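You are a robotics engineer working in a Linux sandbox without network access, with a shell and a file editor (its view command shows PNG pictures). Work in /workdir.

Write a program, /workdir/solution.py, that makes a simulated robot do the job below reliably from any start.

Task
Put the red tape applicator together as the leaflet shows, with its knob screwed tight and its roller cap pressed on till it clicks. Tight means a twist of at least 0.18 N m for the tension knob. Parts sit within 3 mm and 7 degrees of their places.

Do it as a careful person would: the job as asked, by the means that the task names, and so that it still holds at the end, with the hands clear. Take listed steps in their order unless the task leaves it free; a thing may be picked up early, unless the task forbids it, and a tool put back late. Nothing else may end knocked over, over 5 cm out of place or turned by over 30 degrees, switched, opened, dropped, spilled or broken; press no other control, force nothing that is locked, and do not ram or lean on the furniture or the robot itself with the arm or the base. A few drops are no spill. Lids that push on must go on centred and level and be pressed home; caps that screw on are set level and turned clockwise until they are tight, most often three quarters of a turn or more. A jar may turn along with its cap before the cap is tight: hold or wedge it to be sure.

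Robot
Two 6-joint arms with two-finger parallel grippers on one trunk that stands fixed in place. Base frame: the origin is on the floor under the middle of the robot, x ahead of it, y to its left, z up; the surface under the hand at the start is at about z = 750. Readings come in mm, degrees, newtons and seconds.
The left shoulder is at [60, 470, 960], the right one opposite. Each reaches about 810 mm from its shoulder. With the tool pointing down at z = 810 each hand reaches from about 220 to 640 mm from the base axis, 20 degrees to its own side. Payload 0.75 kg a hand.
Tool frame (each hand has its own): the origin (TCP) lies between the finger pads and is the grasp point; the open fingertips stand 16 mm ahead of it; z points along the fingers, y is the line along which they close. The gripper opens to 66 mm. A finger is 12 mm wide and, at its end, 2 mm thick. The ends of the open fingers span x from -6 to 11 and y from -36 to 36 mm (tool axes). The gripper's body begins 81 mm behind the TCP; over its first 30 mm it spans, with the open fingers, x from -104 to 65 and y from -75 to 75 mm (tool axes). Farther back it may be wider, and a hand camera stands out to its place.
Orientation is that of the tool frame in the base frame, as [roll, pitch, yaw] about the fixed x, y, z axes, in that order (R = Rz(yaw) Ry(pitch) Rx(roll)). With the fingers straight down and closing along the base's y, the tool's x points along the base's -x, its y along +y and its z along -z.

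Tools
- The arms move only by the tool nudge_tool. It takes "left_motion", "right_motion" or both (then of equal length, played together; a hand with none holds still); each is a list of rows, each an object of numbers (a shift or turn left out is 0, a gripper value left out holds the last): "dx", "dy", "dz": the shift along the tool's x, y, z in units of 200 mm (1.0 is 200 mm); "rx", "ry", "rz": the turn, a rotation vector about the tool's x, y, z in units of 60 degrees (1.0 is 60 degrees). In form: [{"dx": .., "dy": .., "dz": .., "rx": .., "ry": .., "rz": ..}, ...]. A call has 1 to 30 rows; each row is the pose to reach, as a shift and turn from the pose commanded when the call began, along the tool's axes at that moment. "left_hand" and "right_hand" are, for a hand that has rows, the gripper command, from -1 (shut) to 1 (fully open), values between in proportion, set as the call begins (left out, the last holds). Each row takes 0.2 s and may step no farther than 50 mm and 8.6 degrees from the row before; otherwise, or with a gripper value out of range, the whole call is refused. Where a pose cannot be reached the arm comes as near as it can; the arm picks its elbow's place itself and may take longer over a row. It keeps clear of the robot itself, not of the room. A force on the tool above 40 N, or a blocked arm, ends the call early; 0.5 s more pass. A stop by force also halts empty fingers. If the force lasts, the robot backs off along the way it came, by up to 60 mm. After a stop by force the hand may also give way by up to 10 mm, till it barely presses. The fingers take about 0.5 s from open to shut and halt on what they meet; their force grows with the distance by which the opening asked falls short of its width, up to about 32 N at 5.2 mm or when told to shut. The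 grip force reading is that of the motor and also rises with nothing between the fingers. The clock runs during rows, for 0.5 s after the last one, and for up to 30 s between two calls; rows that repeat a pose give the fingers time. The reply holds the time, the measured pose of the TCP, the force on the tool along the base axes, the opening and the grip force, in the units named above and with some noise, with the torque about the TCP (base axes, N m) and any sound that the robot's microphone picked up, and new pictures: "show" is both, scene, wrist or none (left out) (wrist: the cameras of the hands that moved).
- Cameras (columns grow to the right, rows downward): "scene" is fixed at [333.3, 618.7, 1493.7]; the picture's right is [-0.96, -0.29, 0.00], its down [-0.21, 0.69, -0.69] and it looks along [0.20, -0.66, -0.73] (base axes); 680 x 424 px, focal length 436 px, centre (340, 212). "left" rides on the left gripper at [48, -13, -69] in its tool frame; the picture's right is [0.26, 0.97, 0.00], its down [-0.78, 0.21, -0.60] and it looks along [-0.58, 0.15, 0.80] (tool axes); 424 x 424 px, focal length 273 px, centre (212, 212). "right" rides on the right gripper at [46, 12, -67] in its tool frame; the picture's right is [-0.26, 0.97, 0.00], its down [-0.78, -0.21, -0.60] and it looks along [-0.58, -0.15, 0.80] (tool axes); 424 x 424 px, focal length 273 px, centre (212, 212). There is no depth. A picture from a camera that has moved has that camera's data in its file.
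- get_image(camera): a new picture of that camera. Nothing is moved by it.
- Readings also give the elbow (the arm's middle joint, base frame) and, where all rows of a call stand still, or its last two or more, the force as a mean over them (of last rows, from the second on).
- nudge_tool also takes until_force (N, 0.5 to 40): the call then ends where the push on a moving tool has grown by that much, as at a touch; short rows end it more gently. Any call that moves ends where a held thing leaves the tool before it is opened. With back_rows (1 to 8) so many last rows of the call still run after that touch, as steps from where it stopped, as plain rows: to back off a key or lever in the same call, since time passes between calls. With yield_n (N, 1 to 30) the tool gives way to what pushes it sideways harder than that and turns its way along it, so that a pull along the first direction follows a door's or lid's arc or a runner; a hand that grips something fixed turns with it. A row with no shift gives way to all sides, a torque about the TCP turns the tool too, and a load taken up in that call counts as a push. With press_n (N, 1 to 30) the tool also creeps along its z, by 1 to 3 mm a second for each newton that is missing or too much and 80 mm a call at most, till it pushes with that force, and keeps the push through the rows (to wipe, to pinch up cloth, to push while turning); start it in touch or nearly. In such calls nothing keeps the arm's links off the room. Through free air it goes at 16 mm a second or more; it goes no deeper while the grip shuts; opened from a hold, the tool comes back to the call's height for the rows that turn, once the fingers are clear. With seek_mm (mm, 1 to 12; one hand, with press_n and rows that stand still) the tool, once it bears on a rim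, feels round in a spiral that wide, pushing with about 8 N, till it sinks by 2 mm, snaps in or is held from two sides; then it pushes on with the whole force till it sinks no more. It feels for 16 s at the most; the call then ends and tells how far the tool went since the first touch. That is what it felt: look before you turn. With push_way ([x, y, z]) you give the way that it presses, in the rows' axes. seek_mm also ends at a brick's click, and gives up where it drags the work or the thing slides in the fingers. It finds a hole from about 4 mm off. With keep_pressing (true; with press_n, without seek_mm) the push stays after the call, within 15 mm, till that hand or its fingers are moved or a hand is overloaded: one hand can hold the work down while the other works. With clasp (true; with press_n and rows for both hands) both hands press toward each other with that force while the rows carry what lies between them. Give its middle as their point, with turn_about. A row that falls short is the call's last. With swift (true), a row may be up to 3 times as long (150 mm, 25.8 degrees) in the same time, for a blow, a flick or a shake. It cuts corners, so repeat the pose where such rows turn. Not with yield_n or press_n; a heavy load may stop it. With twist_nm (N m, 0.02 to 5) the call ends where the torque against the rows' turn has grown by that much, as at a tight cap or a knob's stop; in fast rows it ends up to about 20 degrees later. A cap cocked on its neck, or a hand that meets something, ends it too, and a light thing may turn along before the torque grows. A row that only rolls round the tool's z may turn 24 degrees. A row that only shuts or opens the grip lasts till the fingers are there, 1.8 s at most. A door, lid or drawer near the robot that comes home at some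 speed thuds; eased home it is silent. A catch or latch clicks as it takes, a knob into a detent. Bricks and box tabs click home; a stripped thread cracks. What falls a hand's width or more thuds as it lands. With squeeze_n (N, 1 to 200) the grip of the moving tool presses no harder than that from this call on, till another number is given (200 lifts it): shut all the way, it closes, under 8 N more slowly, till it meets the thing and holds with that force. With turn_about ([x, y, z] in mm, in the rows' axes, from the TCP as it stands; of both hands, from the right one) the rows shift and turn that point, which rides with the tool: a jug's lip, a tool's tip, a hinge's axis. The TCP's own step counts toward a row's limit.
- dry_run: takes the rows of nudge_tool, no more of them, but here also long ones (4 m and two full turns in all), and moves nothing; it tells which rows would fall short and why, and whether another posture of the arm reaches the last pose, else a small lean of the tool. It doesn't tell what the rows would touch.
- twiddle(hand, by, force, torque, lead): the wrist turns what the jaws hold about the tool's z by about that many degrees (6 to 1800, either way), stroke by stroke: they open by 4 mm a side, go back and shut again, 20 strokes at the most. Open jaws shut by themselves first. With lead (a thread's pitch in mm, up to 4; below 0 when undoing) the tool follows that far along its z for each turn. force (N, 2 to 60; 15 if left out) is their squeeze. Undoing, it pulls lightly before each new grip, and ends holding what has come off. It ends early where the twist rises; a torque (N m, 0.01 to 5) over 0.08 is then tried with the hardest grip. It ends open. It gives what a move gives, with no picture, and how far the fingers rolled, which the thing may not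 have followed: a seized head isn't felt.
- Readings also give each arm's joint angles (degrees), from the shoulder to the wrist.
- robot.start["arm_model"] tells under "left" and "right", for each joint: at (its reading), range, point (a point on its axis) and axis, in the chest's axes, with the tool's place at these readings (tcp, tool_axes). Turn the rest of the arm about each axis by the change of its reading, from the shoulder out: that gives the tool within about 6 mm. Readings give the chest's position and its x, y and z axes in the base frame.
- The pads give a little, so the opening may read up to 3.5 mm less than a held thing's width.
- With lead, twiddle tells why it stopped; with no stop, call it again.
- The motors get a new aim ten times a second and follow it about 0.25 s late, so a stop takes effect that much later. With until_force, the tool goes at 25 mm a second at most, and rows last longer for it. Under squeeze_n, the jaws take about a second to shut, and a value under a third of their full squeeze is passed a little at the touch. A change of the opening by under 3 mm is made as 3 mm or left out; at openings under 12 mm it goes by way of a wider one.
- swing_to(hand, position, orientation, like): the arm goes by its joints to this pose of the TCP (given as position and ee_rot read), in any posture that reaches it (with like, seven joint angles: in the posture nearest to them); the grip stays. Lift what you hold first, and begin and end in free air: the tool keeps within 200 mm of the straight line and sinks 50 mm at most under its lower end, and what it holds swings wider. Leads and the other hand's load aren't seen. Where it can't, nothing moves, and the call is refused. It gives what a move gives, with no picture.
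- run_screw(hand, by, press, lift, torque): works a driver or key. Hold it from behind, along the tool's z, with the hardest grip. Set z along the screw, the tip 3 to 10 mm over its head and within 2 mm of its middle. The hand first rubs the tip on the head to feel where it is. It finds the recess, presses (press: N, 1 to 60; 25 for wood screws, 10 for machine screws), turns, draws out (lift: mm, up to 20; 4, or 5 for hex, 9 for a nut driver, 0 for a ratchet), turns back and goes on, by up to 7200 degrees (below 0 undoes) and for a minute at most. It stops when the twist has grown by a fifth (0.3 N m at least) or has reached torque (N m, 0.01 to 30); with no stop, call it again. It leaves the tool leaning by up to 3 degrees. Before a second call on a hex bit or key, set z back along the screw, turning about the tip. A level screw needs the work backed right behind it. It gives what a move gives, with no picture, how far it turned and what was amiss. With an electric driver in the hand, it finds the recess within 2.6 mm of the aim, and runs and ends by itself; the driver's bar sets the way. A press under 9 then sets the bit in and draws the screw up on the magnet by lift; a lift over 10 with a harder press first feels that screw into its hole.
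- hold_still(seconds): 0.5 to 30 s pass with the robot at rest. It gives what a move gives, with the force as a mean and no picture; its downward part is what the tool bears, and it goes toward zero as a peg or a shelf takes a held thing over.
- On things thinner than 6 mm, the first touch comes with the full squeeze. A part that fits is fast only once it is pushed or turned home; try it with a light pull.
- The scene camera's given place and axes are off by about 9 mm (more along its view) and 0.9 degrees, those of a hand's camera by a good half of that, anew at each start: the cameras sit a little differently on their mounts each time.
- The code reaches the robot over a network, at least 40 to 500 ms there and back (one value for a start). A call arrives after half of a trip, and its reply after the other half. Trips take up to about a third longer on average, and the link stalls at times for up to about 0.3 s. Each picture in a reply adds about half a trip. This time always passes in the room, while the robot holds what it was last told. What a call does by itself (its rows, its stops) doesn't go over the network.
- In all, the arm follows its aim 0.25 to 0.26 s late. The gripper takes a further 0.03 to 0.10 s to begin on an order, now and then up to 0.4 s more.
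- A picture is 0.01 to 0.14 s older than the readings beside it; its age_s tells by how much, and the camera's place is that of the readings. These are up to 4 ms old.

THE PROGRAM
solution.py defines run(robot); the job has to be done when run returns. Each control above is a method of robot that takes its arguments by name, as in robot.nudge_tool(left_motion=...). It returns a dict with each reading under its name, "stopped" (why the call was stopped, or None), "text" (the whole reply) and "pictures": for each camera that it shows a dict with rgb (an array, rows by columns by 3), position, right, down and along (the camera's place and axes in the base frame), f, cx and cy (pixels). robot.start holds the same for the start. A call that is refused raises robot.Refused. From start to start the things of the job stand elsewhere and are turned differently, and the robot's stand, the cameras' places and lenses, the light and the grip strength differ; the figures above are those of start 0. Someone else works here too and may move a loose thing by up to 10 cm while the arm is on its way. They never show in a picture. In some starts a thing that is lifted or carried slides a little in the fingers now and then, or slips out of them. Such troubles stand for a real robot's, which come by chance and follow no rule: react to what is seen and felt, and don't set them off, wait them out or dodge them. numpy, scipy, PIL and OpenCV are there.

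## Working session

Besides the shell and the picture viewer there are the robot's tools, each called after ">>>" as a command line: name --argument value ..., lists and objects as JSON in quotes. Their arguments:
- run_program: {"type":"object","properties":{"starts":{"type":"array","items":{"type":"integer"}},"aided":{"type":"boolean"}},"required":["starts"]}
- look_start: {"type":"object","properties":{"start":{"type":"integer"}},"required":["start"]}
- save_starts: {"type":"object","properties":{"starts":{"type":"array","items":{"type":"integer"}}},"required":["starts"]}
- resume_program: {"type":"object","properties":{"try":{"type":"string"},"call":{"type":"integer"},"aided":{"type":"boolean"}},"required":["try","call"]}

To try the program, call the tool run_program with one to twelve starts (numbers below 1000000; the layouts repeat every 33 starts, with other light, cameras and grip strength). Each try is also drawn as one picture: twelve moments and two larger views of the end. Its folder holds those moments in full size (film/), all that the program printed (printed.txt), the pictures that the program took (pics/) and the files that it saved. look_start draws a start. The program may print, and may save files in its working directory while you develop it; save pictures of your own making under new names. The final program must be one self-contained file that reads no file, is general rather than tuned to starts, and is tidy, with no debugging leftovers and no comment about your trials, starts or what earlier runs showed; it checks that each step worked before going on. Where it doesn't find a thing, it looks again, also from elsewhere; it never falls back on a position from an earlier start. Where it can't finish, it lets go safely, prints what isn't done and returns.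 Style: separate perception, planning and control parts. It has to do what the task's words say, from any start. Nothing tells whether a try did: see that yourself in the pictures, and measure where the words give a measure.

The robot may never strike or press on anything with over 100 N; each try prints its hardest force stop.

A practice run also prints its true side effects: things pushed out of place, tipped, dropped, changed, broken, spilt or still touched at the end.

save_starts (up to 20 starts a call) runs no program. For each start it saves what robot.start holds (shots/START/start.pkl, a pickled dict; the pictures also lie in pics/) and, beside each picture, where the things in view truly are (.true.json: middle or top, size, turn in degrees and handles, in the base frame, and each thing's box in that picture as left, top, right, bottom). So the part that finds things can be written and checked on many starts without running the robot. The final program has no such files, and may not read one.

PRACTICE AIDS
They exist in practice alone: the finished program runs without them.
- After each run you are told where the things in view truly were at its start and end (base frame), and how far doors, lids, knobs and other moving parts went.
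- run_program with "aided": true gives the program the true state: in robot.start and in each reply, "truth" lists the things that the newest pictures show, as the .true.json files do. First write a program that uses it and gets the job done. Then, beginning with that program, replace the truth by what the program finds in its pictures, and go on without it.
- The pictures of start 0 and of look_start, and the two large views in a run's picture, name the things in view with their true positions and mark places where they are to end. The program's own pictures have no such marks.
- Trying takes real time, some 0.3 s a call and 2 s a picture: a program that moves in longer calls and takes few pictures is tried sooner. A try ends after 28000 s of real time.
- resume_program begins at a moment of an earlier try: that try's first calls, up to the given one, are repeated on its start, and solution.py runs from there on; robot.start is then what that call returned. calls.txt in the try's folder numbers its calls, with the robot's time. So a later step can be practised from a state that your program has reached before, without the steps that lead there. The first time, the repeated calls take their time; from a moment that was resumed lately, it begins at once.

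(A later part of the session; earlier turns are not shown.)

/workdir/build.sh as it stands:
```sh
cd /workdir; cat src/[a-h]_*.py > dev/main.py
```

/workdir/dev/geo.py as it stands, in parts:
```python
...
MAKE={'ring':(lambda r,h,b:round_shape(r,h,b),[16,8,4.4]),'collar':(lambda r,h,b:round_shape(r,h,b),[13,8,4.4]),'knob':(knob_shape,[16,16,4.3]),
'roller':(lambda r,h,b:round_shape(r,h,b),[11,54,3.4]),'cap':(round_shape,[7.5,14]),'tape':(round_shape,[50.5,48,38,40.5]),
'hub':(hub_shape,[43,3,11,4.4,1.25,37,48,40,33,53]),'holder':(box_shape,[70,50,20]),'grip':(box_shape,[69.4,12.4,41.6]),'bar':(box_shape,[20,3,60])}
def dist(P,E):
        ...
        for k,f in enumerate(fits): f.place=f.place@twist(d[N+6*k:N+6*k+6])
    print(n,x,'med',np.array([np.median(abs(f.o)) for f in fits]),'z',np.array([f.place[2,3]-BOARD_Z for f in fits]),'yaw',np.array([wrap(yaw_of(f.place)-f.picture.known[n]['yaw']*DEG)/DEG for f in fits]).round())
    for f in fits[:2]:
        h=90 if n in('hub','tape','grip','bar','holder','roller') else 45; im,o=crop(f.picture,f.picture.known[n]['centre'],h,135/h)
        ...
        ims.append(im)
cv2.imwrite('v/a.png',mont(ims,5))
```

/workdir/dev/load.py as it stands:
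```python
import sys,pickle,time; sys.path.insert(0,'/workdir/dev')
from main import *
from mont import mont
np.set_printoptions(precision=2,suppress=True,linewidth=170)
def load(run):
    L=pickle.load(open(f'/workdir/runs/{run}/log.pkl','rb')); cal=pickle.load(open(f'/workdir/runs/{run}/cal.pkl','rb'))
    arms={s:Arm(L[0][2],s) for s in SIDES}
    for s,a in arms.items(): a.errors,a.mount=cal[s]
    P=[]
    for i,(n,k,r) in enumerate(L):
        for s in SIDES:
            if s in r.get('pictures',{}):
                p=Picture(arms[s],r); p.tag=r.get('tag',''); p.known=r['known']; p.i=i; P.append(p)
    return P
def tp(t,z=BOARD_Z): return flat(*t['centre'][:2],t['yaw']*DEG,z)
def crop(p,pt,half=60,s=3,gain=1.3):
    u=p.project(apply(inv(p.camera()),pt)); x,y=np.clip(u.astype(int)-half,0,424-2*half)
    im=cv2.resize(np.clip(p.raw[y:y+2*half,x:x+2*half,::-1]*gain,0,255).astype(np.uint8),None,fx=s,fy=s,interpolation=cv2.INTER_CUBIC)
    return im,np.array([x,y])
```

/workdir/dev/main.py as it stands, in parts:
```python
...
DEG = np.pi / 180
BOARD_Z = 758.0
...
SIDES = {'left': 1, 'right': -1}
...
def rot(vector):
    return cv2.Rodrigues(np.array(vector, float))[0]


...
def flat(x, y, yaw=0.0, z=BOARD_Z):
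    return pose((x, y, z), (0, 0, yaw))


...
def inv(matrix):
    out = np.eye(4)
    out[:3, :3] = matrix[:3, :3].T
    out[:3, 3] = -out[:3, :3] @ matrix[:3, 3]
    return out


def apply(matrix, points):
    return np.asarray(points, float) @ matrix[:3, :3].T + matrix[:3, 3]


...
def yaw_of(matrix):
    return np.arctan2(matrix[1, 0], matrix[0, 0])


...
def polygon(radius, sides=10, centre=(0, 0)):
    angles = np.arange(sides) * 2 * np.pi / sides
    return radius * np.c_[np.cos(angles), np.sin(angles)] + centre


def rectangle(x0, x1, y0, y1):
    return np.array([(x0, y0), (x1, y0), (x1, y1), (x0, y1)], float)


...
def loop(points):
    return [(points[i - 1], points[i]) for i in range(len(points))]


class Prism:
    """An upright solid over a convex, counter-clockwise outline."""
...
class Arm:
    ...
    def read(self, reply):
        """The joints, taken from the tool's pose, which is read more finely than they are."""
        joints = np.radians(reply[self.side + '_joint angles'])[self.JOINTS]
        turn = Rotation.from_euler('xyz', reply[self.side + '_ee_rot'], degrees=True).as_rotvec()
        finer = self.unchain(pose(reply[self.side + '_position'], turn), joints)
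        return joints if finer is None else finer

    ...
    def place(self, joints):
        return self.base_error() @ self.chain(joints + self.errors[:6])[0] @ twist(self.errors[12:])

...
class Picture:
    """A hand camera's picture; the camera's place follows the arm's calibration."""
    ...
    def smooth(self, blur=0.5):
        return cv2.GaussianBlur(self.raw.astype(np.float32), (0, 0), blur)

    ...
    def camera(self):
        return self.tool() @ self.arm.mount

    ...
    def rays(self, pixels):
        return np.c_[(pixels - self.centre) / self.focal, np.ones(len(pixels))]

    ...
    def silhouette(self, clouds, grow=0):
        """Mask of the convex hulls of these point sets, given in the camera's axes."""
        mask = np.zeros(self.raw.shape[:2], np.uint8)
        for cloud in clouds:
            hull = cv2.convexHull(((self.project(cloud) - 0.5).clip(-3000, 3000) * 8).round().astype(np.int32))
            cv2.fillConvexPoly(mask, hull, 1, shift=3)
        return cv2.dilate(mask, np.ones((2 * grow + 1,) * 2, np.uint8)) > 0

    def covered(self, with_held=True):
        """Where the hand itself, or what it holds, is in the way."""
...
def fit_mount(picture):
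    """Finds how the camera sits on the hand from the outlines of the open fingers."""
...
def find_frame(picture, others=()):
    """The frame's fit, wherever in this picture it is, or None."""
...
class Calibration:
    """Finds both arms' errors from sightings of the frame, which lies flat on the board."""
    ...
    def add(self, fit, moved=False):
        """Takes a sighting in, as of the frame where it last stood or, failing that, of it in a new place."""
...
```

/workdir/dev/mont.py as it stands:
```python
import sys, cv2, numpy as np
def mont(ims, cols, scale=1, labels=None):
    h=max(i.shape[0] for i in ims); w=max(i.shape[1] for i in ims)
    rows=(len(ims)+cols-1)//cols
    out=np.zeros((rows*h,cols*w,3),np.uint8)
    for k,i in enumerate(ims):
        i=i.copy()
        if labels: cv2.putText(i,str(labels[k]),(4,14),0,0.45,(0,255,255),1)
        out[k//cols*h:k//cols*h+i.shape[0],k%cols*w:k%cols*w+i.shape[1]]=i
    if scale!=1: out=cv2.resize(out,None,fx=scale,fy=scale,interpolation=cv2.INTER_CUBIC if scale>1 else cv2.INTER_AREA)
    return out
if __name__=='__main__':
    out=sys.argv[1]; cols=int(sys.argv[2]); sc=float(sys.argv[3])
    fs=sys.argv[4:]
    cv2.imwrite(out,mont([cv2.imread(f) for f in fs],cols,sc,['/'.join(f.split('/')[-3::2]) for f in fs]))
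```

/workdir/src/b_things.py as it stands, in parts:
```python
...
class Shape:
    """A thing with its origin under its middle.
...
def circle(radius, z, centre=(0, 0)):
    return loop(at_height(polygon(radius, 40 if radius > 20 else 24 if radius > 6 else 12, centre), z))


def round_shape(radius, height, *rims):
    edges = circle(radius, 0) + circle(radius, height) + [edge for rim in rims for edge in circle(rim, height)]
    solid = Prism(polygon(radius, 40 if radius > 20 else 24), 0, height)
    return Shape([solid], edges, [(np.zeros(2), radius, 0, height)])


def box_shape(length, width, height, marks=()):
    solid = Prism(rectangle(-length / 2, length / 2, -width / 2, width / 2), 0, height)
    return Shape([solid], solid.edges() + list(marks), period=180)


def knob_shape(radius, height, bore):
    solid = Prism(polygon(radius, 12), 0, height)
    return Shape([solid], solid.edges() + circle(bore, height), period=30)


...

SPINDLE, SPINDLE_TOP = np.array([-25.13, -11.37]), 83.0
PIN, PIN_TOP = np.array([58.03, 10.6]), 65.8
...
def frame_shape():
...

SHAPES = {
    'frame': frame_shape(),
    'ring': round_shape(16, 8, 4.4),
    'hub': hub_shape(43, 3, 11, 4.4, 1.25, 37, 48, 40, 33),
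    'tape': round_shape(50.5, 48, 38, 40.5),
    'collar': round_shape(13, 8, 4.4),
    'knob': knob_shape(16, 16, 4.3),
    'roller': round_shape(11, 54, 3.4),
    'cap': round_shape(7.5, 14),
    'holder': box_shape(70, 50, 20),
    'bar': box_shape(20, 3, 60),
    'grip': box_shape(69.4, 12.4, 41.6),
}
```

>>> run_program --starts '[3,8,13,19]' --aided true

```text
start 3: the program crashed; ended at 343 s after 142 calls; force stops 0; side effects: none; picture: runs/011_start3/film.png
truly, at the start (base frame, mm): applicator frame middle [396.0, 24.0, 799.0], turned -90.0 degrees; brake ring middle [250.0, 228.0, 762.0], turned -56.0 degrees; tape hub middle [400.0, 200.0, 784.0], turned -90.0 degrees; parcel tape middle [343.0, 361.0, 782.0], turned 19.0 degrees; pressure collar middle [284.0, 77.0, 762.0], turned -34.0 degrees; press roller middle [358.0, -255.0, 785.0], turned 80.0 degrees; tear bar middle [413.0, -205.0, 792.0], turned -90.0 degrees; palm grip middle [250.0, -196.0, 779.0], turned 77.0 degrees; tension knob middle [513.0, 19.0, 766.0], turned 113.0 degrees; roller cap middle [303.0, -148.0, 765.0], turned -117.0 degrees; slotted holder middle [415.0, -205.0, 768.0], turned -90.0 degrees; applicator board middle [355.0, 30.0, 754.0], turned -90.0 degrees; applicator leaflet middle [686.0, 164.0, 883.0], turned -100.0 degrees; flat cup carton first short base flap middle [714.0, -221.0, 786.0], turned to 0.1 degrees (shut 90.0, open 0.0); marker pen middle [505.0, 525.0, 759.0], turned 7.0 degrees; used tissue carton first short base flap middle [742.0, -207.0, 818.0], turned to -8.8 degrees (shut 90.0, open 0.0)
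truly, at the end (base frame, mm): applicator frame middle [422.0, 17.0, 799.0], turned -89.0 degrees; brake ring middle [250.0, 228.0, 762.0], turned -56.0 degrees; tape hub middle [400.0, 200.0, 784.0], turned -90.0 degrees; parcel tape middle [343.0, 361.0, 782.0], turned 19.0 degrees; pressure collar middle [284.0, 77.0, 762.0], turned -34.0 degrees; palm grip middle [250.0, -196.0, 779.0], turned 77.0 degrees; tension knob middle [513.0, 19.0, 766.0], turned 113.0 degrees; applicator board middle [355.0, 30.0, 754.0], turned -90.0 degrees; slotted holder middle [415.0, -205.0, 768.0], turned -90.0 degrees; applicator leaflet middle [686.0, 164.0, 883.0], turned -100.0 degrees; flat cup carton first short base flap middle [714.0, -221.0, 786.0], turned to 0.1 degrees (shut 90.0, open 0.0); flat tea carton first short base flap middle [718.0, -223.0, 774.0], turned to 0.1 degrees (shut 90.0, open 0.0); used tissue carton first short base flap middle [742.0, -207.0, 818.0], turned to -8.8 degrees (shut 90.0, open 0.0); flat biscuit carton first short base flap middle [730.0, -220.0, 792.0], turned to 0.1 degrees (shut 90.0, open 0.0); flat candle carton first short base flap middle [724.0, -219.0, 761.0], turned to 0.1 degrees (shut 90.0, open 0.0)
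truly, parts that move: flat cup carton first short base flap turns from 90 (shut) to 0 (open) degrees: 0.1 at the start, 0.1 to 0.1 on the way, 0.1 at the end; used tissue carton first short base flap turns from 90 (shut) to 0 (open) degrees: -8.8 at the start, -8.8 to -8.8 on the way, -8.8 at the end; flat sock carton first short base flap turns from 90 (shut) to 0 (open) degrees: 0 at the start, 0 to 0 on the way, 0 at the end; flat biscuit carton first short base flap turns from 90 (shut) to 0 (open) degrees: 0.1 at the start, 0.1 to 0.1 on the way, 0.1 at the end; used tissue carton second long base flap turns from 90 (shut) to 0 (open) degrees: -0 at the start, -0 to -0 on the way, -0 at the end; flat cup carton second long base flap turns from 90 (shut) to 0 (open) degrees: 0 at the start, 0 to 0 on the way, 0 at the end; flat biscuit carton second long base flap turns from 90 (shut) to 0 (open) degrees: 0 at the start, 0 to 0 on the way, 0 at the end; used tissue carton first long base flap turns from 90 (shut) to 0 (open) degrees: -9.8 at the start, -9.8 to -9.8 on the way, -9.8 at the end
Traceback (most recent call last):
  File "solution.py", line 6, in run
    try: go(R)
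         ~~^^^
  File "solution.py", line 42, in go
    G=pointing((390+rng.normal()*15,(40+rng.normal()*15)*SIDES[s],885),rng.uniform(-1.5,.3)*SIDES[s]); h.swing(up(25)@pose(rng.normal(size=3)*[8,8,0])@G); h.slide(G,6)
                                                                                                       ~~~~~~~^^^^^^^^^^^^^^^^^^^^^^^^^^^^^^^^^^^^^^^^^^^
  File "/workdir/dev/main.py", line 721, in swing
    raise Trouble('a pose is out of reach')
main.Trouble: a pose is out of reach

start 8: the program crashed; ended at 351 s after 141 calls; force stops 0; side effects: none; picture: runs/011_start8/film.png
truly, at the start (base frame, mm): applicator frame middle [617.0, -57.0, 799.0], turned 61.0 degrees; brake ring middle [450.0, 44.0, 762.0], turned -47.0 degrees; tape hub middle [459.0, -49.0, 784.0], turned 113.0 degrees; parcel tape middle [419.0, 192.0, 782.0], turned -127.0 degrees; pressure collar middle [544.0, 197.0, 762.0], turned -37.0 degrees; press roller middle [615.0, -381.0, 785.0], turned 128.0 degrees; tear bar middle [563.0, -305.0, 792.0], turned -90.0 degrees; palm grip middle [459.0, -235.0, 779.0], turned -102.0 degrees; tension knob middle [377.0, 83.0, 766.0], turned -69.0 degrees; roller cap middle [531.0, -234.0, 765.0], turned 80.0 degrees; slotted holder middle [565.0, -305.0, 768.0], turned -90.0 degrees; applicator board middle [505.0, -70.0, 754.0], turned -90.0 degrees
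truly, at the end (base frame, mm): applicator frame middle [617.0, -57.0, 799.0], turned 61.0 degrees; brake ring middle [450.0, 44.0, 762.0], turned -47.0 degrees; tape hub middle [459.0, -49.0, 784.0], turned 113.0 degrees; parcel tape middle [419.0, 192.0, 782.0], turned -127.0 degrees; pressure collar middle [544.0, 197.0, 762.0], turned -37.0 degrees; press roller middle [615.0, -381.0, 785.0], turned 128.0 degrees; tear bar middle [563.0, -305.0, 792.0], turned -90.0 degrees; palm grip middle [459.0, -235.0, 779.0], turned -102.0 degrees; tension knob middle [377.0, 83.0, 766.0], turned -69.0 degrees; roller cap middle [531.0, -234.0, 765.0], turned 80.0 degrees; applicator board middle [505.0, -70.0, 754.0], turned -90.0 degrees; slotted holder middle [565.0, -305.0, 768.0], turned -90.0 degrees
truly, parts that move: flat cup carton first short base flap turns from 90 (shut) to 0 (open) degrees: 0.1 at the start, 0.1 to 0.1 on the way, 0.1 at the end; used tissue carton first short base flap turns from 90 (shut) to 0 (open) degrees: -8.8 at the start, -8.8 to -8.8 on the way, -8.8 at the end; flat biscuit carton first short base flap turns from 90 (shut) to 0 (open) degrees: 0.1 at the start, 0.1 to 0.1 on the way, 0.1 at the end; flat tea carton first short base flap turns from 90 (shut) to 0 (open) degrees: 0.1 at the start, 0.1 to 0.1 on the way, 0.1 at the end; flat cup carton second long base flap turns from 90 (shut) to 0 (open) degrees: 0 at the start, 0 to 0 on the way, 0 at the end; flat sock carton second long base flap turns from 90 (shut) to 0 (open) degrees: -0 at the start, -0 to -0 on the way, -0 at the end; flat biscuit carton second long base flap turns from 90 (shut) to 0 (open) degrees: 0 at the start, 0 to 0 on the way, 0 at the end; flat tea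 carton second long base flap turns from 90 (shut) to 0 (open) degrees: -0 at the start, -0 to -0 on the way, -0 at the end
Traceback (most recent call last):
  File "solution.py", line 6, in run
    try: go(R)
         ~~^^^
  File "solution.py", line 42, in go
    G=pointing((390+rng.normal()*15,(40+rng.normal()*15)*SIDES[s],885),rng.uniform(-1.5,.3)*SIDES[s]); h.swing(up(25)@pose(rng.normal(size=3)*[8,8,0])@G); h.slide(G,6)
                                                                                                       ~~~~~~~^^^^^^^^^^^^^^^^^^^^^^^^^^^^^^^^^^^^^^^^^^^
  File "/workdir/dev/main.py", line 721, in swing
    raise Trouble('a pose is out of reach')
main.Trouble: a pose is out of reach

start 13: the program crashed; ended at 340 s after 141 calls; force stops 0; side effects: none; picture: runs/011_start13/film.png
truly, at the start (base frame, mm): applicator frame middle [407.0, -66.0, 799.0], turned -2.0 degrees; brake ring middle [583.0, 91.0, 762.0], turned -165.0 degrees; tape hub middle [336.0, 83.0, 784.0], turned -148.0 degrees; parcel tape middle [491.0, 204.0, 782.0], turned 159.0 degrees; pressure collar middle [601.0, 34.0, 762.0], turned 178.0 degrees; press roller middle [377.0, -359.0, 785.0], turned 83.0 degrees; tear bar middle [510.0, -326.0, 792.0], turned -90.0 degrees; palm grip middle [438.0, -346.0, 779.0], turned -32.0 degrees; tension knob middle [582.0, -46.0, 766.0], turned -178.0 degrees; roller cap middle [324.0, -249.0, 765.0], turned -132.0 degrees; applicator board middle [452.0, -91.0, 754.0], turned -90.0 degrees; slotted holder middle [511.0, -326.0, 768.0], turned -90.0 degrees
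truly, at the end (base frame, mm): applicator frame middle [407.0, -66.0, 799.0], turned -2.0 degrees; brake ring middle [583.0, 91.0, 762.0], turned -165.0 degrees; tape hub middle [336.0, 83.0, 784.0], turned -148.0 degrees; parcel tape middle [491.0, 204.0, 782.0], turned 159.0 degrees; pressure collar middle [601.0, 34.0, 762.0], turned 178.0 degrees; tear bar middle [510.0, -326.0, 792.0], turned -90.0 degrees; palm grip middle [438.0, -346.0, 779.0], turned -32.0 degrees; tension knob middle [582.0, -46.0, 766.0], turned -178.0 degrees; applicator board middle [452.0, -91.0, 754.0], turned -90.0 degrees; slotted holder middle [511.0, -326.0, 768.0], turned -90.0 degrees
truly, parts that move: flat cup carton first short base flap turns from 90 (shut) to 0 (open) degrees: 0.1 at the start, 0.1 to 0.1 on the way, 0.1 at the end; used tissue carton first short base flap turns from 90 (shut) to 0 (open) degrees: -8.8 at the start, -8.8 to -8.8 on the way, -8.8 at the end; flat biscuit carton first short base flap turns from 90 (shut) to 0 (open) degrees: 0.1 at the start, 0.1 to 0.1 on the way, 0.1 at the end; used tissue carton second long base flap turns from 90 (shut) to 0 (open) degrees: -0 at the start, -0 to -0 on the way, -0 at the end; flat cup carton second long base flap turns from 90 (shut) to 0 (open) degrees: 0 at the start, 0 to 0 on the way, 0 at the end; flat sock carton second long base flap turns from 90 (shut) to 0 (open) degrees: -0 at the start, -0 to -0 on the way, -0 at the end; flat biscuit carton second long base flap turns from 90 (shut) to 0 (open) degrees: 0 at the start, 0 to 0 on the way, 0 at the end; flat tea carton first short base flap turns from 90 (shut) to 0 (open) degrees: 0.1 at the start, 0.1 to 0.1 on the way, 0.1 at the end
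Traceback (most recent call last):
  File "solution.py", line 6, in run
    try: go(R)
         ~~^^^
  File "solution.py", line 42, in go
    G=pointing((390+rng.normal()*15,(40+rng.normal()*15)*SIDES[s],885),rng.uniform(-1.5,.3)*SIDES[s]); h.swing(up(25)@pose(rng.normal(size=3)*[8,8,0])@G); h.slide(G,6)
                                                                                                       ~~~~~~~^^^^^^^^^^^^^^^^^^^^^^^^^^^^^^^^^^^^^^^^^^^
  File "/workdir/dev/main.py", line 721, in swing
    raise Trouble('a pose is out of reach')
main.Trouble: a pose is out of reach

start 19: the program crashed; ended at 345 s after 141 calls; force stops 0; side effects: none; picture: runs/011_start19/film.png
truly, at the start (base frame, mm): applicator frame middle [446.0, 124.0, 799.0], turned -90.0 degrees; brake ring middle [561.0, 170.0, 762.0], turned -154.0 degrees; tape hub middle [439.0, 301.0, 784.0], turned 44.0 degrees; parcel tape middle [401.0, 472.0, 782.0], turned 39.0 degrees; pressure collar middle [365.0, 119.0, 762.0], turned -55.0 degrees; press roller middle [309.0, -192.0, 785.0], turned -168.0 degrees; tear bar middle [463.0, -105.0, 792.0], turned -90.0 degrees; palm grip middle [325.0, -99.0, 779.0], turned -63.0 degrees; tension knob middle [270.0, 309.0, 766.0], turned 142.0 degrees; roller cap middle [443.0, 13.0, 765.0], turned 18.0 degrees; slotted holder middle [465.0, -105.0, 768.0], turned -90.0 degrees; applicator board middle [405.0, 130.0, 754.0], turned -90.0 degrees
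truly, at the end (base frame, mm): applicator frame middle [446.0, 124.0, 799.0], turned -90.0 degrees; brake ring middle [561.0, 170.0, 762.0], turned -154.0 degrees; tape hub middle [439.0, 301.0, 784.0], turned 44.0 degrees; parcel tape middle [401.0, 472.0, 782.0], turned 39.0 degrees; pressure collar middle [365.0, 119.0, 762.0], turned -55.0 degrees; press roller middle [309.0, -192.0, 785.0], turned -168.0 degrees; tear bar middle [463.0, -105.0, 792.0], turned -90.0 degrees; palm grip middle [325.0, -99.0, 779.0], turned -63.0 degrees; tension knob middle [270.0, 309.0, 766.0], turned 142.0 degrees; roller cap middle [443.0, 13.0, 765.0], turned 18.0 degrees; slotted holder middle [465.0, -105.0, 768.0], turned -90.0 degrees; applicator board middle [405.0, 130.0, 754.0], turned -90.0 degrees; marker pen middle [555.0, 625.0, 759.0], turned 7.0 degrees; flat cup carton first short base flap middle [764.0, -121.0, 786.0], turned to 0.1 degrees (shut 90.0, open 0.0); flat tea carton first short base flap middle [768.0, -123.0, 774.0], turned to 0.1 degrees (shut 90.0, open 0.0); flat cup carton second long base flap middle [764.0, -156.0, 783.0], turned to 0.0 degrees (shut 90.0, open 0.0)
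truly, parts that move: used tissue carton first short base flap turns from 90 (shut) to 0 (open) degrees: -8.8 at the start, -8.8 to -8.8 on the way, -8.8 at the end; flat cup carton first short base flap turns from 90 (shut) to 0 (open) degrees: 0.1 at the start, 0.1 to 0.1 on the way, 0.1 at the end; flat biscuit carton first short base flap turns from 90 (shut) to 0 (open) degrees: 0.1 at the start, 0.1 to 0.1 on the way, 0.1 at the end; flat cup carton second long base flap turns from 90 (shut) to 0 (open) degrees: 0 at the start, 0 to 0 on the way, 0 at the end; flat sock carton first long base flap turns from 90 (shut) to 0 (open) degrees: 0 at the start, 0 to 0 on the way, 0 at the end; used tissue carton first long base flap turns from 90 (shut) to 0 (open) degrees: -9.8 at the start, -9.8 to -9.8 on the way, -9.8 at the end; flat biscuit carton first long base flap turns from 90 (shut) to 0 (open) degrees: 0 at the start, 0 to 0 on the way, 0 at the end; flat thread carton first long base flap turns from 90 (shut) to 0 (open) degrees: 0 at the start, 0 to 0 on the way, 0 at the end
Traceback (most recent call last):
  File "solution.py", line 6, in run
    try: go(R)
         ~~^^^
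  File "solution.py", line 42, in go
    G=pointing((390+rng.normal()*15,(40+rng.normal()*15)*SIDES[s],885),rng.uniform(-1.5,.3)*SIDES[s]); h.swing(up(25)@pose(rng.normal(size=3)*[8,8,0])@G); h.slide(G,6)
                                                                                                       ~~~~~~~^^^^^^^^^^^^^^^^^^^^^^^^^^^^^^^^^^^^^^^^^^^
  File "/workdir/dev/main.py", line 721, in swing
    raise Trouble('a pose is out of reach')
main.Trouble: a pose is out of reach
```

```bash
cd /workdir; for d in runs/011_*; do echo $d; grep -v '^left \[\|^right \[' $d/out.txt | grep -v True; done
```

```text
runs/011_start13
1 [405.52 -66.08 758.  ] [407.0, -66.0, 799.0] 147.5
left -0.1,-1.6,2.7 1.7,-1.2,1.9 -0.4,-0.0,-1.3 -0.5,0.2,-1.2 -0.2,-0.5,-1.0 -0.0,-0.3,-0.8 -0.0,-0.3,-0.5
left 1.0,-2.8,2.0 -0.4,-0.2,-3.4 -1.0,0.3,-1.4 -0.9,0.3,-1.0 -0.7,0.1,-0.8 -0.6,-0.2,0.8 -0.3,-0.5,0.7
left -0.6,0.3,-0.8 -0.4,-0.5,-0.8 -0.3,-1.0,-1.6 -0.5,-0.7,-1.8 -0.5,0.2,-1.7 -0.4,0.1,-1.7 -0.4,0.1,4.4
left 0.7,0.8,-0.4 0.9,-0.1,-0.2 0.8,-0.1,-0.1 -0.3,-1.1,-0.9 -0.6,-0.8,-1.3 -0.5,-0.1,-0.7 -0.8,0.5,-0.5
right 2.5,0.6,4.5 0.2,-1.0,-1.8 0.4,-0.4,-0.2 0.9,0.8,-1.5 0.8,0.7,-1.5 0.5,-0.2,-1.2 0.0,-0.4,-0.2
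runs/011_start19
1 [440.81 130.25 758.  ] [446.0, 124.0, 799.0] 142.5
left -1.3,-2.1,2.8 1.0,-1.0,-0.3 1.5,-0.9,-0.7 -0.3,0.9,-2.8 -0.2,0.5,-0.8 0.9,-0.8,1.0 0.7,-0.6,0.5
left 2.3,-1.0,2.5 -0.3,-0.6,-0.6 0.2,0.4,-1.5 -0.9,-0.9,-0.6 1.0,-1.0,0.3 -0.3,0.2,-0.1 0.4,-0.6,-1.9
left 1.0,-1.7,1.1 -0.5,0.1,0.6 -1.6,0.6,-1.1 -0.7,0.3,-1.3 0.2,-0.6,-0.5 -0.0,-0.2,-1.1 -0.0,-0.1,-1.0
left 0.5,-0.1,0.1 0.1,-0.8,0.2 -0.4,-1.1,-1.6 -0.8,0.0,1.8 0.1,-1.6,1.4 -1.5,0.2,-3.7 -1.6,1.2,-1.6
right -0.3,0.2,0.0 -0.0,-0.2,-0.4 0.4,-0.3,-0.4 0.1,-0.0,-0.3 -0.6,0.8,0.3 -0.3,1.2,-2.0 -0.3,0.6,-0.6
runs/011_start3
1 [397.91  24.93 758.  ] [396.0, 24.0, 799.0] 145.0
left -0.5,-1.1,3.4 1.2,-0.6,3.5 -0.0,0.0,0.0 -1.0,1.1,-2.4 -0.4,0.3,-1.5 -0.9,0.5,-1.3 0.6,-0.8,-1.2
left 0.3,-1.2,4.6 -0.5,-0.1,-0.4 -0.5,-0.0,-0.7 -0.7,0.3,-0.2 -0.5,0.2,-0.2 -0.5,1.2,-0.2 0.4,0.6,0.1
left 0.9,-1.6,5.1 -0.7,-0.0,-2.1 -1.4,0.9,-0.6 -0.1,-0.9,1.6 0.1,0.3,-3.0 0.2,1.6,-0.1 1.4,-0.3,0.5
left -0.4,-1.2,1.6 -1.4,-0.2,-3.0 -1.3,0.1,0.7 1.0,-0.5,1.7 1.0,-0.5,-0.6 -0.0,0.9,-2.1 0.6,-0.4,0.7
right 0.6,1.3,2.9 0.2,1.0,0.7 -1.2,-0.0,-0.4 -0.2,-0.5,-0.3 0.5,-0.9,-0.2 0.5,-0.6,-2.5 0.1,-1.9,-1.2
runs/011_start8
1 [618.67 -65.17 758.  ] [617.0, -57.0, 799.0] 129.5
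left 1.0,0.7,0.9 0.3,-0.1,0.7 -0.1,-0.7,-2.4 -0.3,1.6,-1.6 -0.5,0.4,-0.3 -0.1,-0.9,1.5 -0.1,-0.9,1.6
left 0.3,0.8,0.8 -0.9,-0.6,0.1 -0.8,-0.8,0.1 -0.1,-0.6,0.1 0.0,-0.6,0.2 -0.4,-0.1,-0.5 0.7,-0.9,-0.6
left 1.8,0.0,3.4 0.2,0.1,0.7 -0.0,0.5,-1.6 -0.1,0.4,-1.7 0.1,-0.5,-1.4 0.7,-1.0,1.4 -0.0,0.1,1.6
left 1.4,1.1,1.6 -0.2,-1.2,-0.6 -0.7,-1.3,-0.5 -0.1,-1.1,-0.4 -0.1,-1.0,-0.2 0.5,-0.6,0.3 0.3,-0.5,-1.3
right 1.6,2.6,1.9 -0.1,-0.3,-1.4 -0.5,-1.0,-1.3 0.2,-0.1,-1.1 0.0,-0.5,-1.0 1.9,1.8,1.6 -0.9,-2.3,-3.0
```

```bash
cd /workdir; python - <<'E'
s=open('dev/load.py').read()
s=s.replace("; cal=pickle.load(open(f'/workdir/runs/{run}/cal.pkl','rb'))","; f=f'/workdir/runs/{run}/cal.pkl'")
s=s.replace("    for s,a in arms.items(): a.errors,a.mount=cal[s]\n","")
s=s.replace("    return P\n","""    if not os.path.exists(f):
        c=Calibration(arms.values())
        for a in arms.values(): a.mount=fit_mount(Picture(a,L[0][2]))[0]
        for p in P:
            if p.tag in('survey','cal'):
                ft=find_frame(p)
                if ft: c.add(ft)
        pickle.dump({s:(a.errors,a.mount) for s,a in arms.items()},open(f,'wb'))
    cal=pickle.load(open(f,'rb'))
    for s,a in arms.items(): a.errors,a.mount=cal[s]
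    return P
""").replace("import sys,","import os,sys,")
open('dev/load.py','w').write(s)
E
cat > dev/t4.py <<'E'
from load import *
ims=[]
for n in ('knob','hub','bar','grip'):
  for r in ('3','8','13','19'):
    P=[p for p in load('011_start'+r) if p.tag=='close '+n]; p=P[-1]
    h=70 if n in('hub','tape','grip') else 55 if n=='bar' else 35
    ims.append(crop(p,p.known[n]['centre'],h,150/h,1.5)[0])
cv2.imwrite('v/a.png',mont(ims,4))
E
OMP_NUM_THREADS=1 python dev/t4.py
```

```text
(no output)
```

View /workdir/v/a.png

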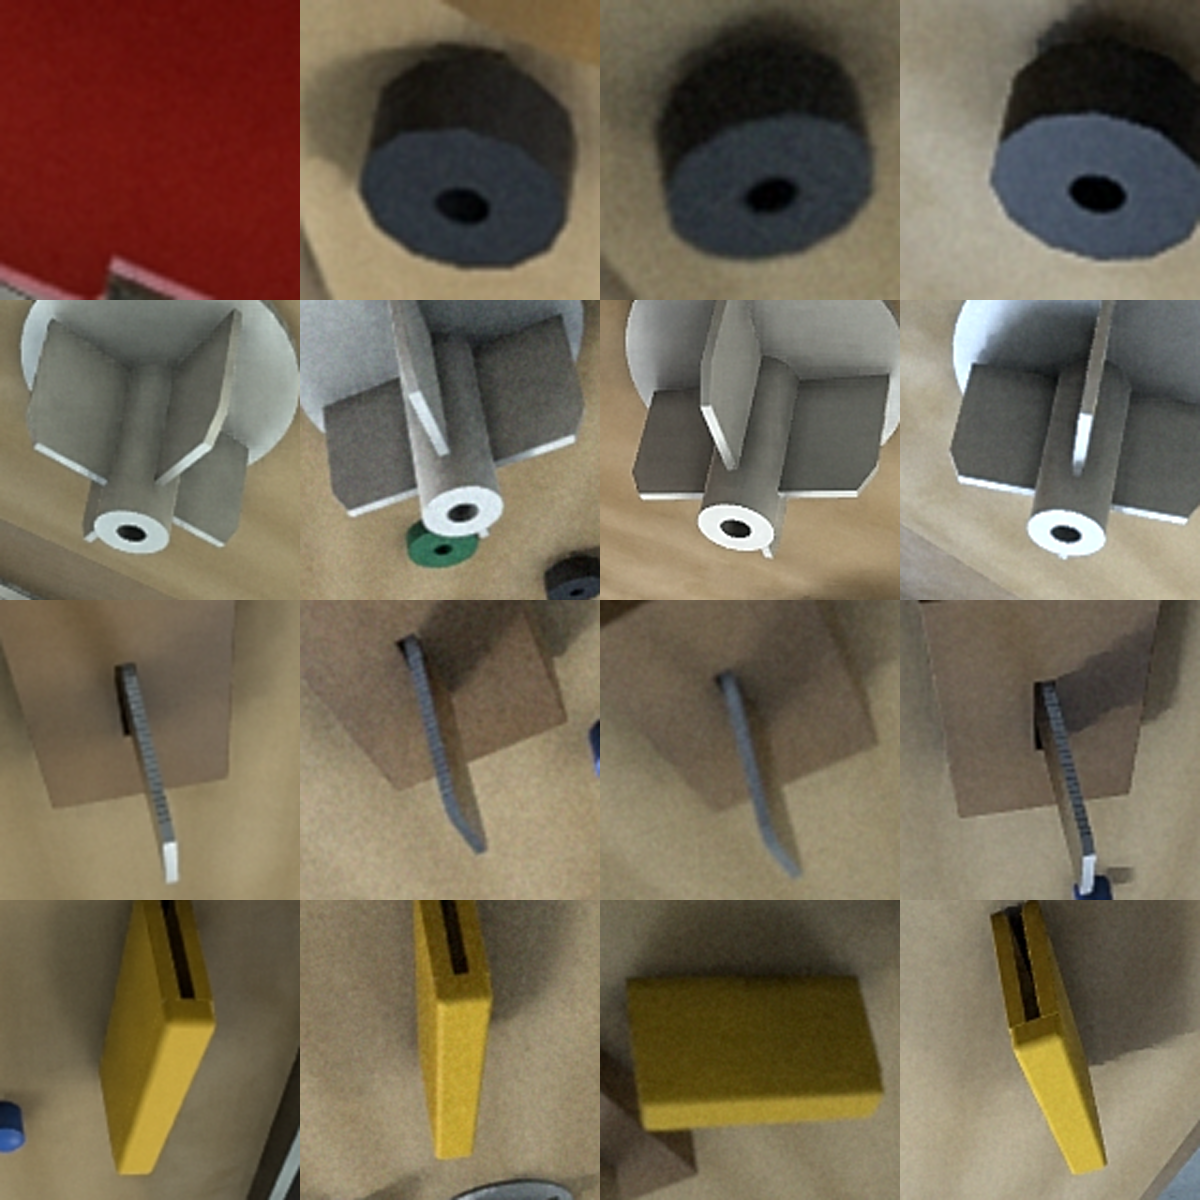

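```bash
cd /workdir; ls runs/005_start3/pics | grep png | tr '\n' ' '; python dev/mont.py v/a.png 4 0.6 $(ls runs/005_start3/pics/*left.png runs/005_start3/pics/*right.png | tail -12)
```

```text
000_left.png 000_right.png 000_scene.png 003_left.png 005_left.png 006_left.png 007_left.png 008_left.png 010_left.png 011_left.png 012_left.png 015_left.png 016_left.png 017_left.png 019_left.png 020_left.png 021_left.png 023_left.png 024_left.png 
```

View /workdir/v/a.png

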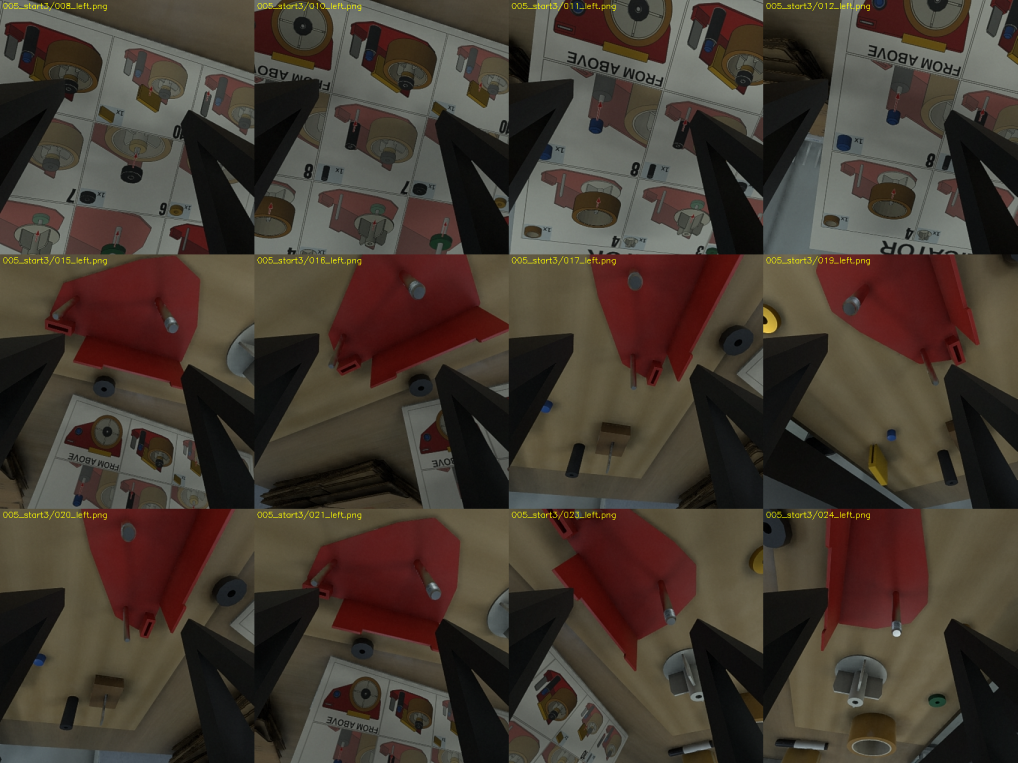

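```bash
cd /workdir; python - <<'E'
import cv2,numpy as np,sys
sys.path.insert(0,'dev'); from mont import mont
ims=[]
for f in ('005','006','007','008'):
    im=cv2.imread(f'runs/005_start3/pics/{f}_left.png')[:230][::-1,::-1]
    ims.append(cv2.resize(np.clip(im*2.0,0,255).astype(np.uint8),None,fx=1.9,fy=1.9,interpolation=cv2.INTER_CUBIC))
cv2.imwrite('v/a.png',mont(ims,2))
E
```

```text
(no output)
```

View /workdir/v/a.png

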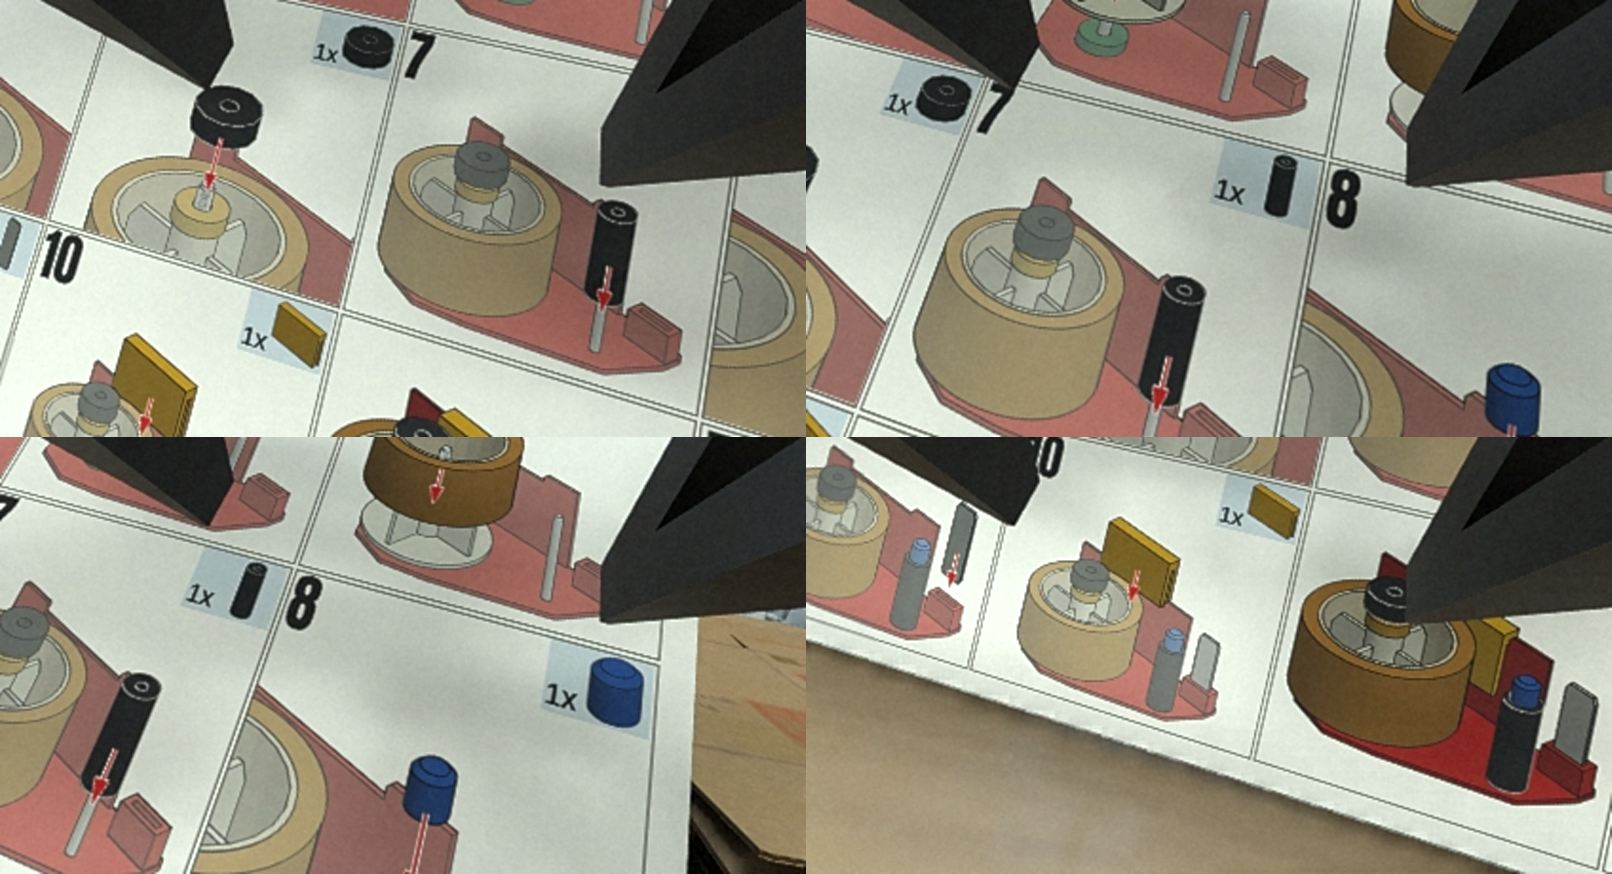

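```bash
cd /workdir; sed -i "s/\[43,3,11,4.4,1.25,37,48,40,33,53\]/[43,3,11,4.5,1.25,37,41,33,33.5,53]/; s/\[7.5,14\]/[7.5,12]/; s/^    for f in fits\[:2\]:/    for f in fits[1::2][:4]:/; s/mont(ims,5)/mont(ims,4)/" dev/geo.py; sed -i "s/,'med',np.array(\[np.median(abs(f.o)) for f in fits\])//; s/,'yaw',np.array.*round())/)/" dev/geo.py; OMP_NUM_THREADS=1 python dev/geo.py 010_start12,011_start8,011_start13,011_start19,011_start3  ring collar roller tape holder grip cap bar; OMP_NUM_THREADS=1 python dev/geo.py 010_start12,011_start8,011_start13,011_start19,011_start3 hub knob
```

```text
ring [16.05  7.83  4.51] z [-0.39 -0.35  0.09 -0.44  0.23  0.18 -0.11  0.08  0.35  0.3 ]
collar [13.09  7.93  4.45] z [ 0.12 -0.21  0.08  0.08 -0.07  0.12  0.04  0.   -0.28  0.15]
roller [10.94 54.12  3.48] z [ 0.44 -0.03 -0.34 -0.23  0.19 -1.16  0.94 -0.06  0.57 -0.58]
tape [50.59 47.83 37.89 40.75] z [-0.2  -0.63 -0.4  -0.09  0.22  0.5  -0.38  0.51  0.4   0.37]
holder [69.71 49.71 19.88] z [ 0.35  0.02  0.12 -1.28 -0.03 -0.21  0.5   0.03  0.38 -0.13]
grip [69.44 12.34 41.19] z [-0.13 -0.07 -1.15 -0.12  1.84  0.47 -2.15  0.63  0.39  0.69]
cap [ 7.52 11.74] z [ 0.12 -0.17  0.09  0.18  0.01 -0.47  0.05 -0.02  0.27 -0.17]
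bar [19.75  2.82 59.26] z [2.92 3.14 2.97 3.08 3.01 2.95 3.01 2.86 3.08 2.92]
hub [43.75  0.01 11.28  4.56  1.45 37.83 39.47 31.62 33.58 50.8 ] z [-0.35  0.21  0.42 -0.16 -0.16  1.02 -1.35 -0.12  0.2   1.06]
knob [15.99 15.78  4.24] z [ 0.23 -0.34 -0.04 -0.51  0.53 -0.27  0.16  0.01  0.16  0.01]
```

View /workdir/v/a.png

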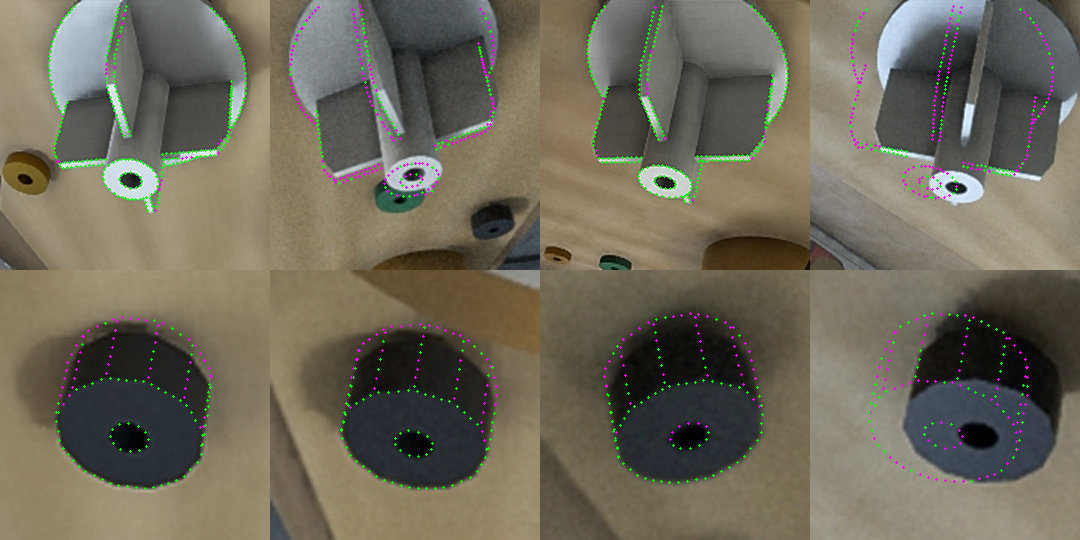

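```bash
cd /workdir; python - <<'E'
s=open('src/b_things.py').read()
a=s.index('def knob_shape'); b=s.index('SPINDLE, SPINDLE_TOP')
s=s[:a]+'''def knob_shape():
    body = Prism(polygon(16, 12), 3, 16)
    return Shape([body, Prism(polygon(10, 12), 0, 3)], body.edges() + circle(4.25, 16), period=30)


def cap_shape():
    solids = [Prism(polygon(7.5, 24), 0, 11.9), Prism(polygon(5.3, 24), 0, 14)]
    return Shape(solids, circle(7.5, 0) + circle(7.5, 11.9), [(np.zeros(2), 7.5, 0, 11.9)])


def hub_shape():
    solids = [Prism(polygon(43, 40), 0, 2.5), Prism(polygon(11, 24), 0, 53)]
    solids += [Prism(outline, 0, top) for half, top in ((37.1, 34), (33, 41.8))
               for outline in (rectangle(-half, half, -1.4, 1.4), rectangle(-1.4, 1.4, -half, half))]
    edges = circle(43, 2.5) + circle(43, 0) + circle(11, 53) + circle(4.5, 53)
    for quarter, y in product(range(4), (-1.4, 1.4)):
        fin = [(11, y, 41.8), (33, y, 41.8), (37.1, y, 34), (37.1, y, 2.5)]
        edges += loop(apply(flat(0, 0, quarter * 90 * DEG, 0), fin))[1:]
    return Shape(solids, edges, period=90)


'''+s[b:]
a=s.index("SHAPES = {")
s=s[:a]+'''SHAPES = {
    'frame': frame_shape(),
    'ring': round_shape(16, 8, 4.5),
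    'hub': hub_shape(),
    'tape': round_shape(50.55, 48, 37.9, 40.7),
    'collar': round_shape(13.05, 8, 4.45),
    'knob': knob_shape(),
    'roller': round_shape(11, 54, 3.5),
    'cap': cap_shape(),
    'holder': box_shape(69.8, 49.8, 20),
    'bar': box_shape(19.6, 2.9, 60),
    'grip': box_shape(69.5, 12.4, 41.4),
}
'''
open('src/b_things.py','w').write(s)
s=open('dev/load.py').read()
s=s.replace("    return P\n","""    # gauge: truth -> calibrated world, from the frame
    p=[p for p in P if p.tag=='cal'][-1]; ft=find_frame(p); G=np.eye(4)
    if ft: G=flat(*ft.place[:2,3],yaw_of(ft.place))@inv(tp(p.known['frame']))
    G[:3,:3]=np.eye(3) if ft is None else rot((0,0,0)); 
    if ft: G[:2,3]=ft.place[:2,3]-p.known['frame']['centre'][:2]
    for p in P: p.at={n:G@tp(t,BOARD_Z+(3 if n=='bar' else 0)) for n,t in p.known.items()}
    return P
""")
open('dev/load.py','w').write(s)
E
sh build.sh; cat > dev/col.py <<'E'
from load import *
runs=sys.argv[1].split(','); D={}; refs=[]
for run in runs:
  for p in load(run):
    if not p.tag or 'board' not in p.at: continue
    back=inv(p.camera()); cov=cv2.dilate(p.covered().astype(np.uint8),np.ones((15,15)))>0; im=p.smooth(.8); L=np.log(im+8); F=np.dstack([L[...,0]-L[...,1],L[...,2]-L[...,1],L[...,1]])
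    M={}
    for n,T in p.at.items():
        if n=='board': continue
        if (apply(back@T,SHAPES[n].corners)[:,2]<30).any(): continue
        M[n]=p.silhouette([apply(back@T,s.corners) for s in SHAPES[n].solids])
    yy,xx=np.mgrid[:424,:424]; C=p.camera(); R=p.rays(np.c_[xx.ravel(),yy.ravel()]+.5)@C[:3,:3].T; W=apply(inv(p.at['board']),C[:3,3]+R*((BOARD_Z-C[2,3])/np.minimum(R[:,2],-.01))[:,None])
    on=((abs(W[:,0])<385)&(abs(W[:,1])<150)).reshape(424,424); al=np.sum([cv2.dilate(m.astype(np.uint8),np.ones((13,13))) for m in M.values()],0)
    b=on&~cov&(al==0)
    if b.sum()<5000: continue
    ref=np.median(F[b],0); refs.append((run,p.arm.side,ref)); D.setdefault('board',[]).append((F[b]-ref)[::40])
    for n,m in M.items():
        m=(cv2.erode(m.astype(np.uint8),np.ones((7,7)))>0)&~cov&(al==1)
        if m.sum()>5: D.setdefault(n,[]).append((F[m]-ref)[::max(1,m.sum()//200)])
for run in runs:
  for s in SIDES:
    r=np.array([x[2] for x in refs if x[:2]==(run,s)]); print(run,s,r.mean(0),r.std(0))
col=dict(board=(150,150,150),frame=(0,0,255),ring=(0,200,0),hub=(255,255,255),tape=(0,128,255),collar=(255,0,255),knob=(255,255,0),roller=(128,128,0),cap=(255,80,0),holder=(60,90,140),grip=(0,255,255))
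out=np.zeros((700,1400,3),np.uint8)
for k,(i,j,sx,sy) in enumerate(((0,1,400,220),(2,1,170,220))):
    for v in np.arange(-3,3,.25):
        cv2.line(out,(int(700*k+(300 if k==0 else 450)+v*sx),0),(int(700*k+(300 if k==0 else 450)+v*sx),700),(70,70,70) if v%1==0 else (30,30,30)) if 0<(300 if k==0 else 450)+v*sx<700 else 0
        cv2.line(out,(700*k,int(330-v*sy)),(700*k+700,int(330-v*sy)),(70,70,70) if v%1==0 else (30,30,30))
    for n,c in col.items():
        X=np.vstack(D[n]); X=X[np.random.permutation(len(X))[:(30000 if n=='board' else 3000)]]
        out[(330-X[:,j]*sy).astype(int).clip(0,699),700*k+((300 if k==0 else 450)+X[:,i]*sx).astype(int).clip(0,699)]=c
        if k==0: print(n,np.percentile(X,[5,50,95],axis=0).T.round(2).tolist())
cv2.imwrite('v/a.png',out)
E
OMP_NUM_THREADS=1 python dev/col.py 010_start12,011_start8,011_start13,011_start19,011_start3
```

```text
010_start12 left [ 0.08 -0.19  4.78] [0.   0.01 0.04]
010_start12 right [ 0.07 -0.2   4.66] [0.   0.01 0.07]
011_start8 left [ 0.1  -0.22  4.71] [0.01 0.02 0.05]
011_start8 right [ 0.09 -0.21  4.65] [0.   0.01 0.06]
011_start13 left [ 0.13 -0.27  4.54] [0.   0.01 0.06]
011_start13 right [ 0.07 -0.22  4.55] [0.   0.01 0.07]
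011_start19 left [ 0.09 -0.15  4.6 ] [0.16 0.02 0.28]
011_start19 right [ 0.05 -0.15  4.65] [0.   0.01 0.07]
011_start3 left [ 0.12 -0.26  4.51] [0.18 0.03 0.22]
011_start3 right [ 0.09 -0.26  4.58] [0.   0.01 0.05]
board [[-0.02, -0.0, 0.02], [-0.04, 0.0, 0.04], [-0.32, 0.0, 0.12]]
frame [[0.23, 0.85, 1.23], [-0.04, 0.2, 0.3], [-1.89, -1.09, -0.21]]
ring [[-0.74, -0.68, -0.54], [-0.08, 0.01, 0.03], [-1.25, -0.26, -0.14]]
hub [[-0.16, -0.12, -0.07], [0.12, 0.2, 0.25], [-0.75, -0.25, 0.35]]
tape [[-0.09, 0.14, 0.2], [-0.47, -0.29, 0.15], [-0.98, -0.54, 0.13]]
collar [[-0.07, 0.08, 0.27], [-1.07, -0.6, -0.19], [-1.53, -0.38, 0.76]]
knob [[-0.21, -0.17, -0.04], [0.1, 0.31, 0.35], [-1.73, -0.91, -0.45]]
roller [[-0.18, -0.11, 0.01], [0.13, 0.25, 0.34], [-1.82, -1.47, -0.68]]
cap [[-0.66, -0.48, -0.26], [0.52, 0.73, 0.83], [-1.3, -0.48, -0.14]]
holder [[-0.01, 0.08, 0.18], [-0.23, -0.05, 0.14], [-1.25, -0.53, -0.11]]
grip [[0.06, 0.1, 0.15], [-1.08, -0.88, -0.57], [-0.81, -0.22, 0.2]]
```

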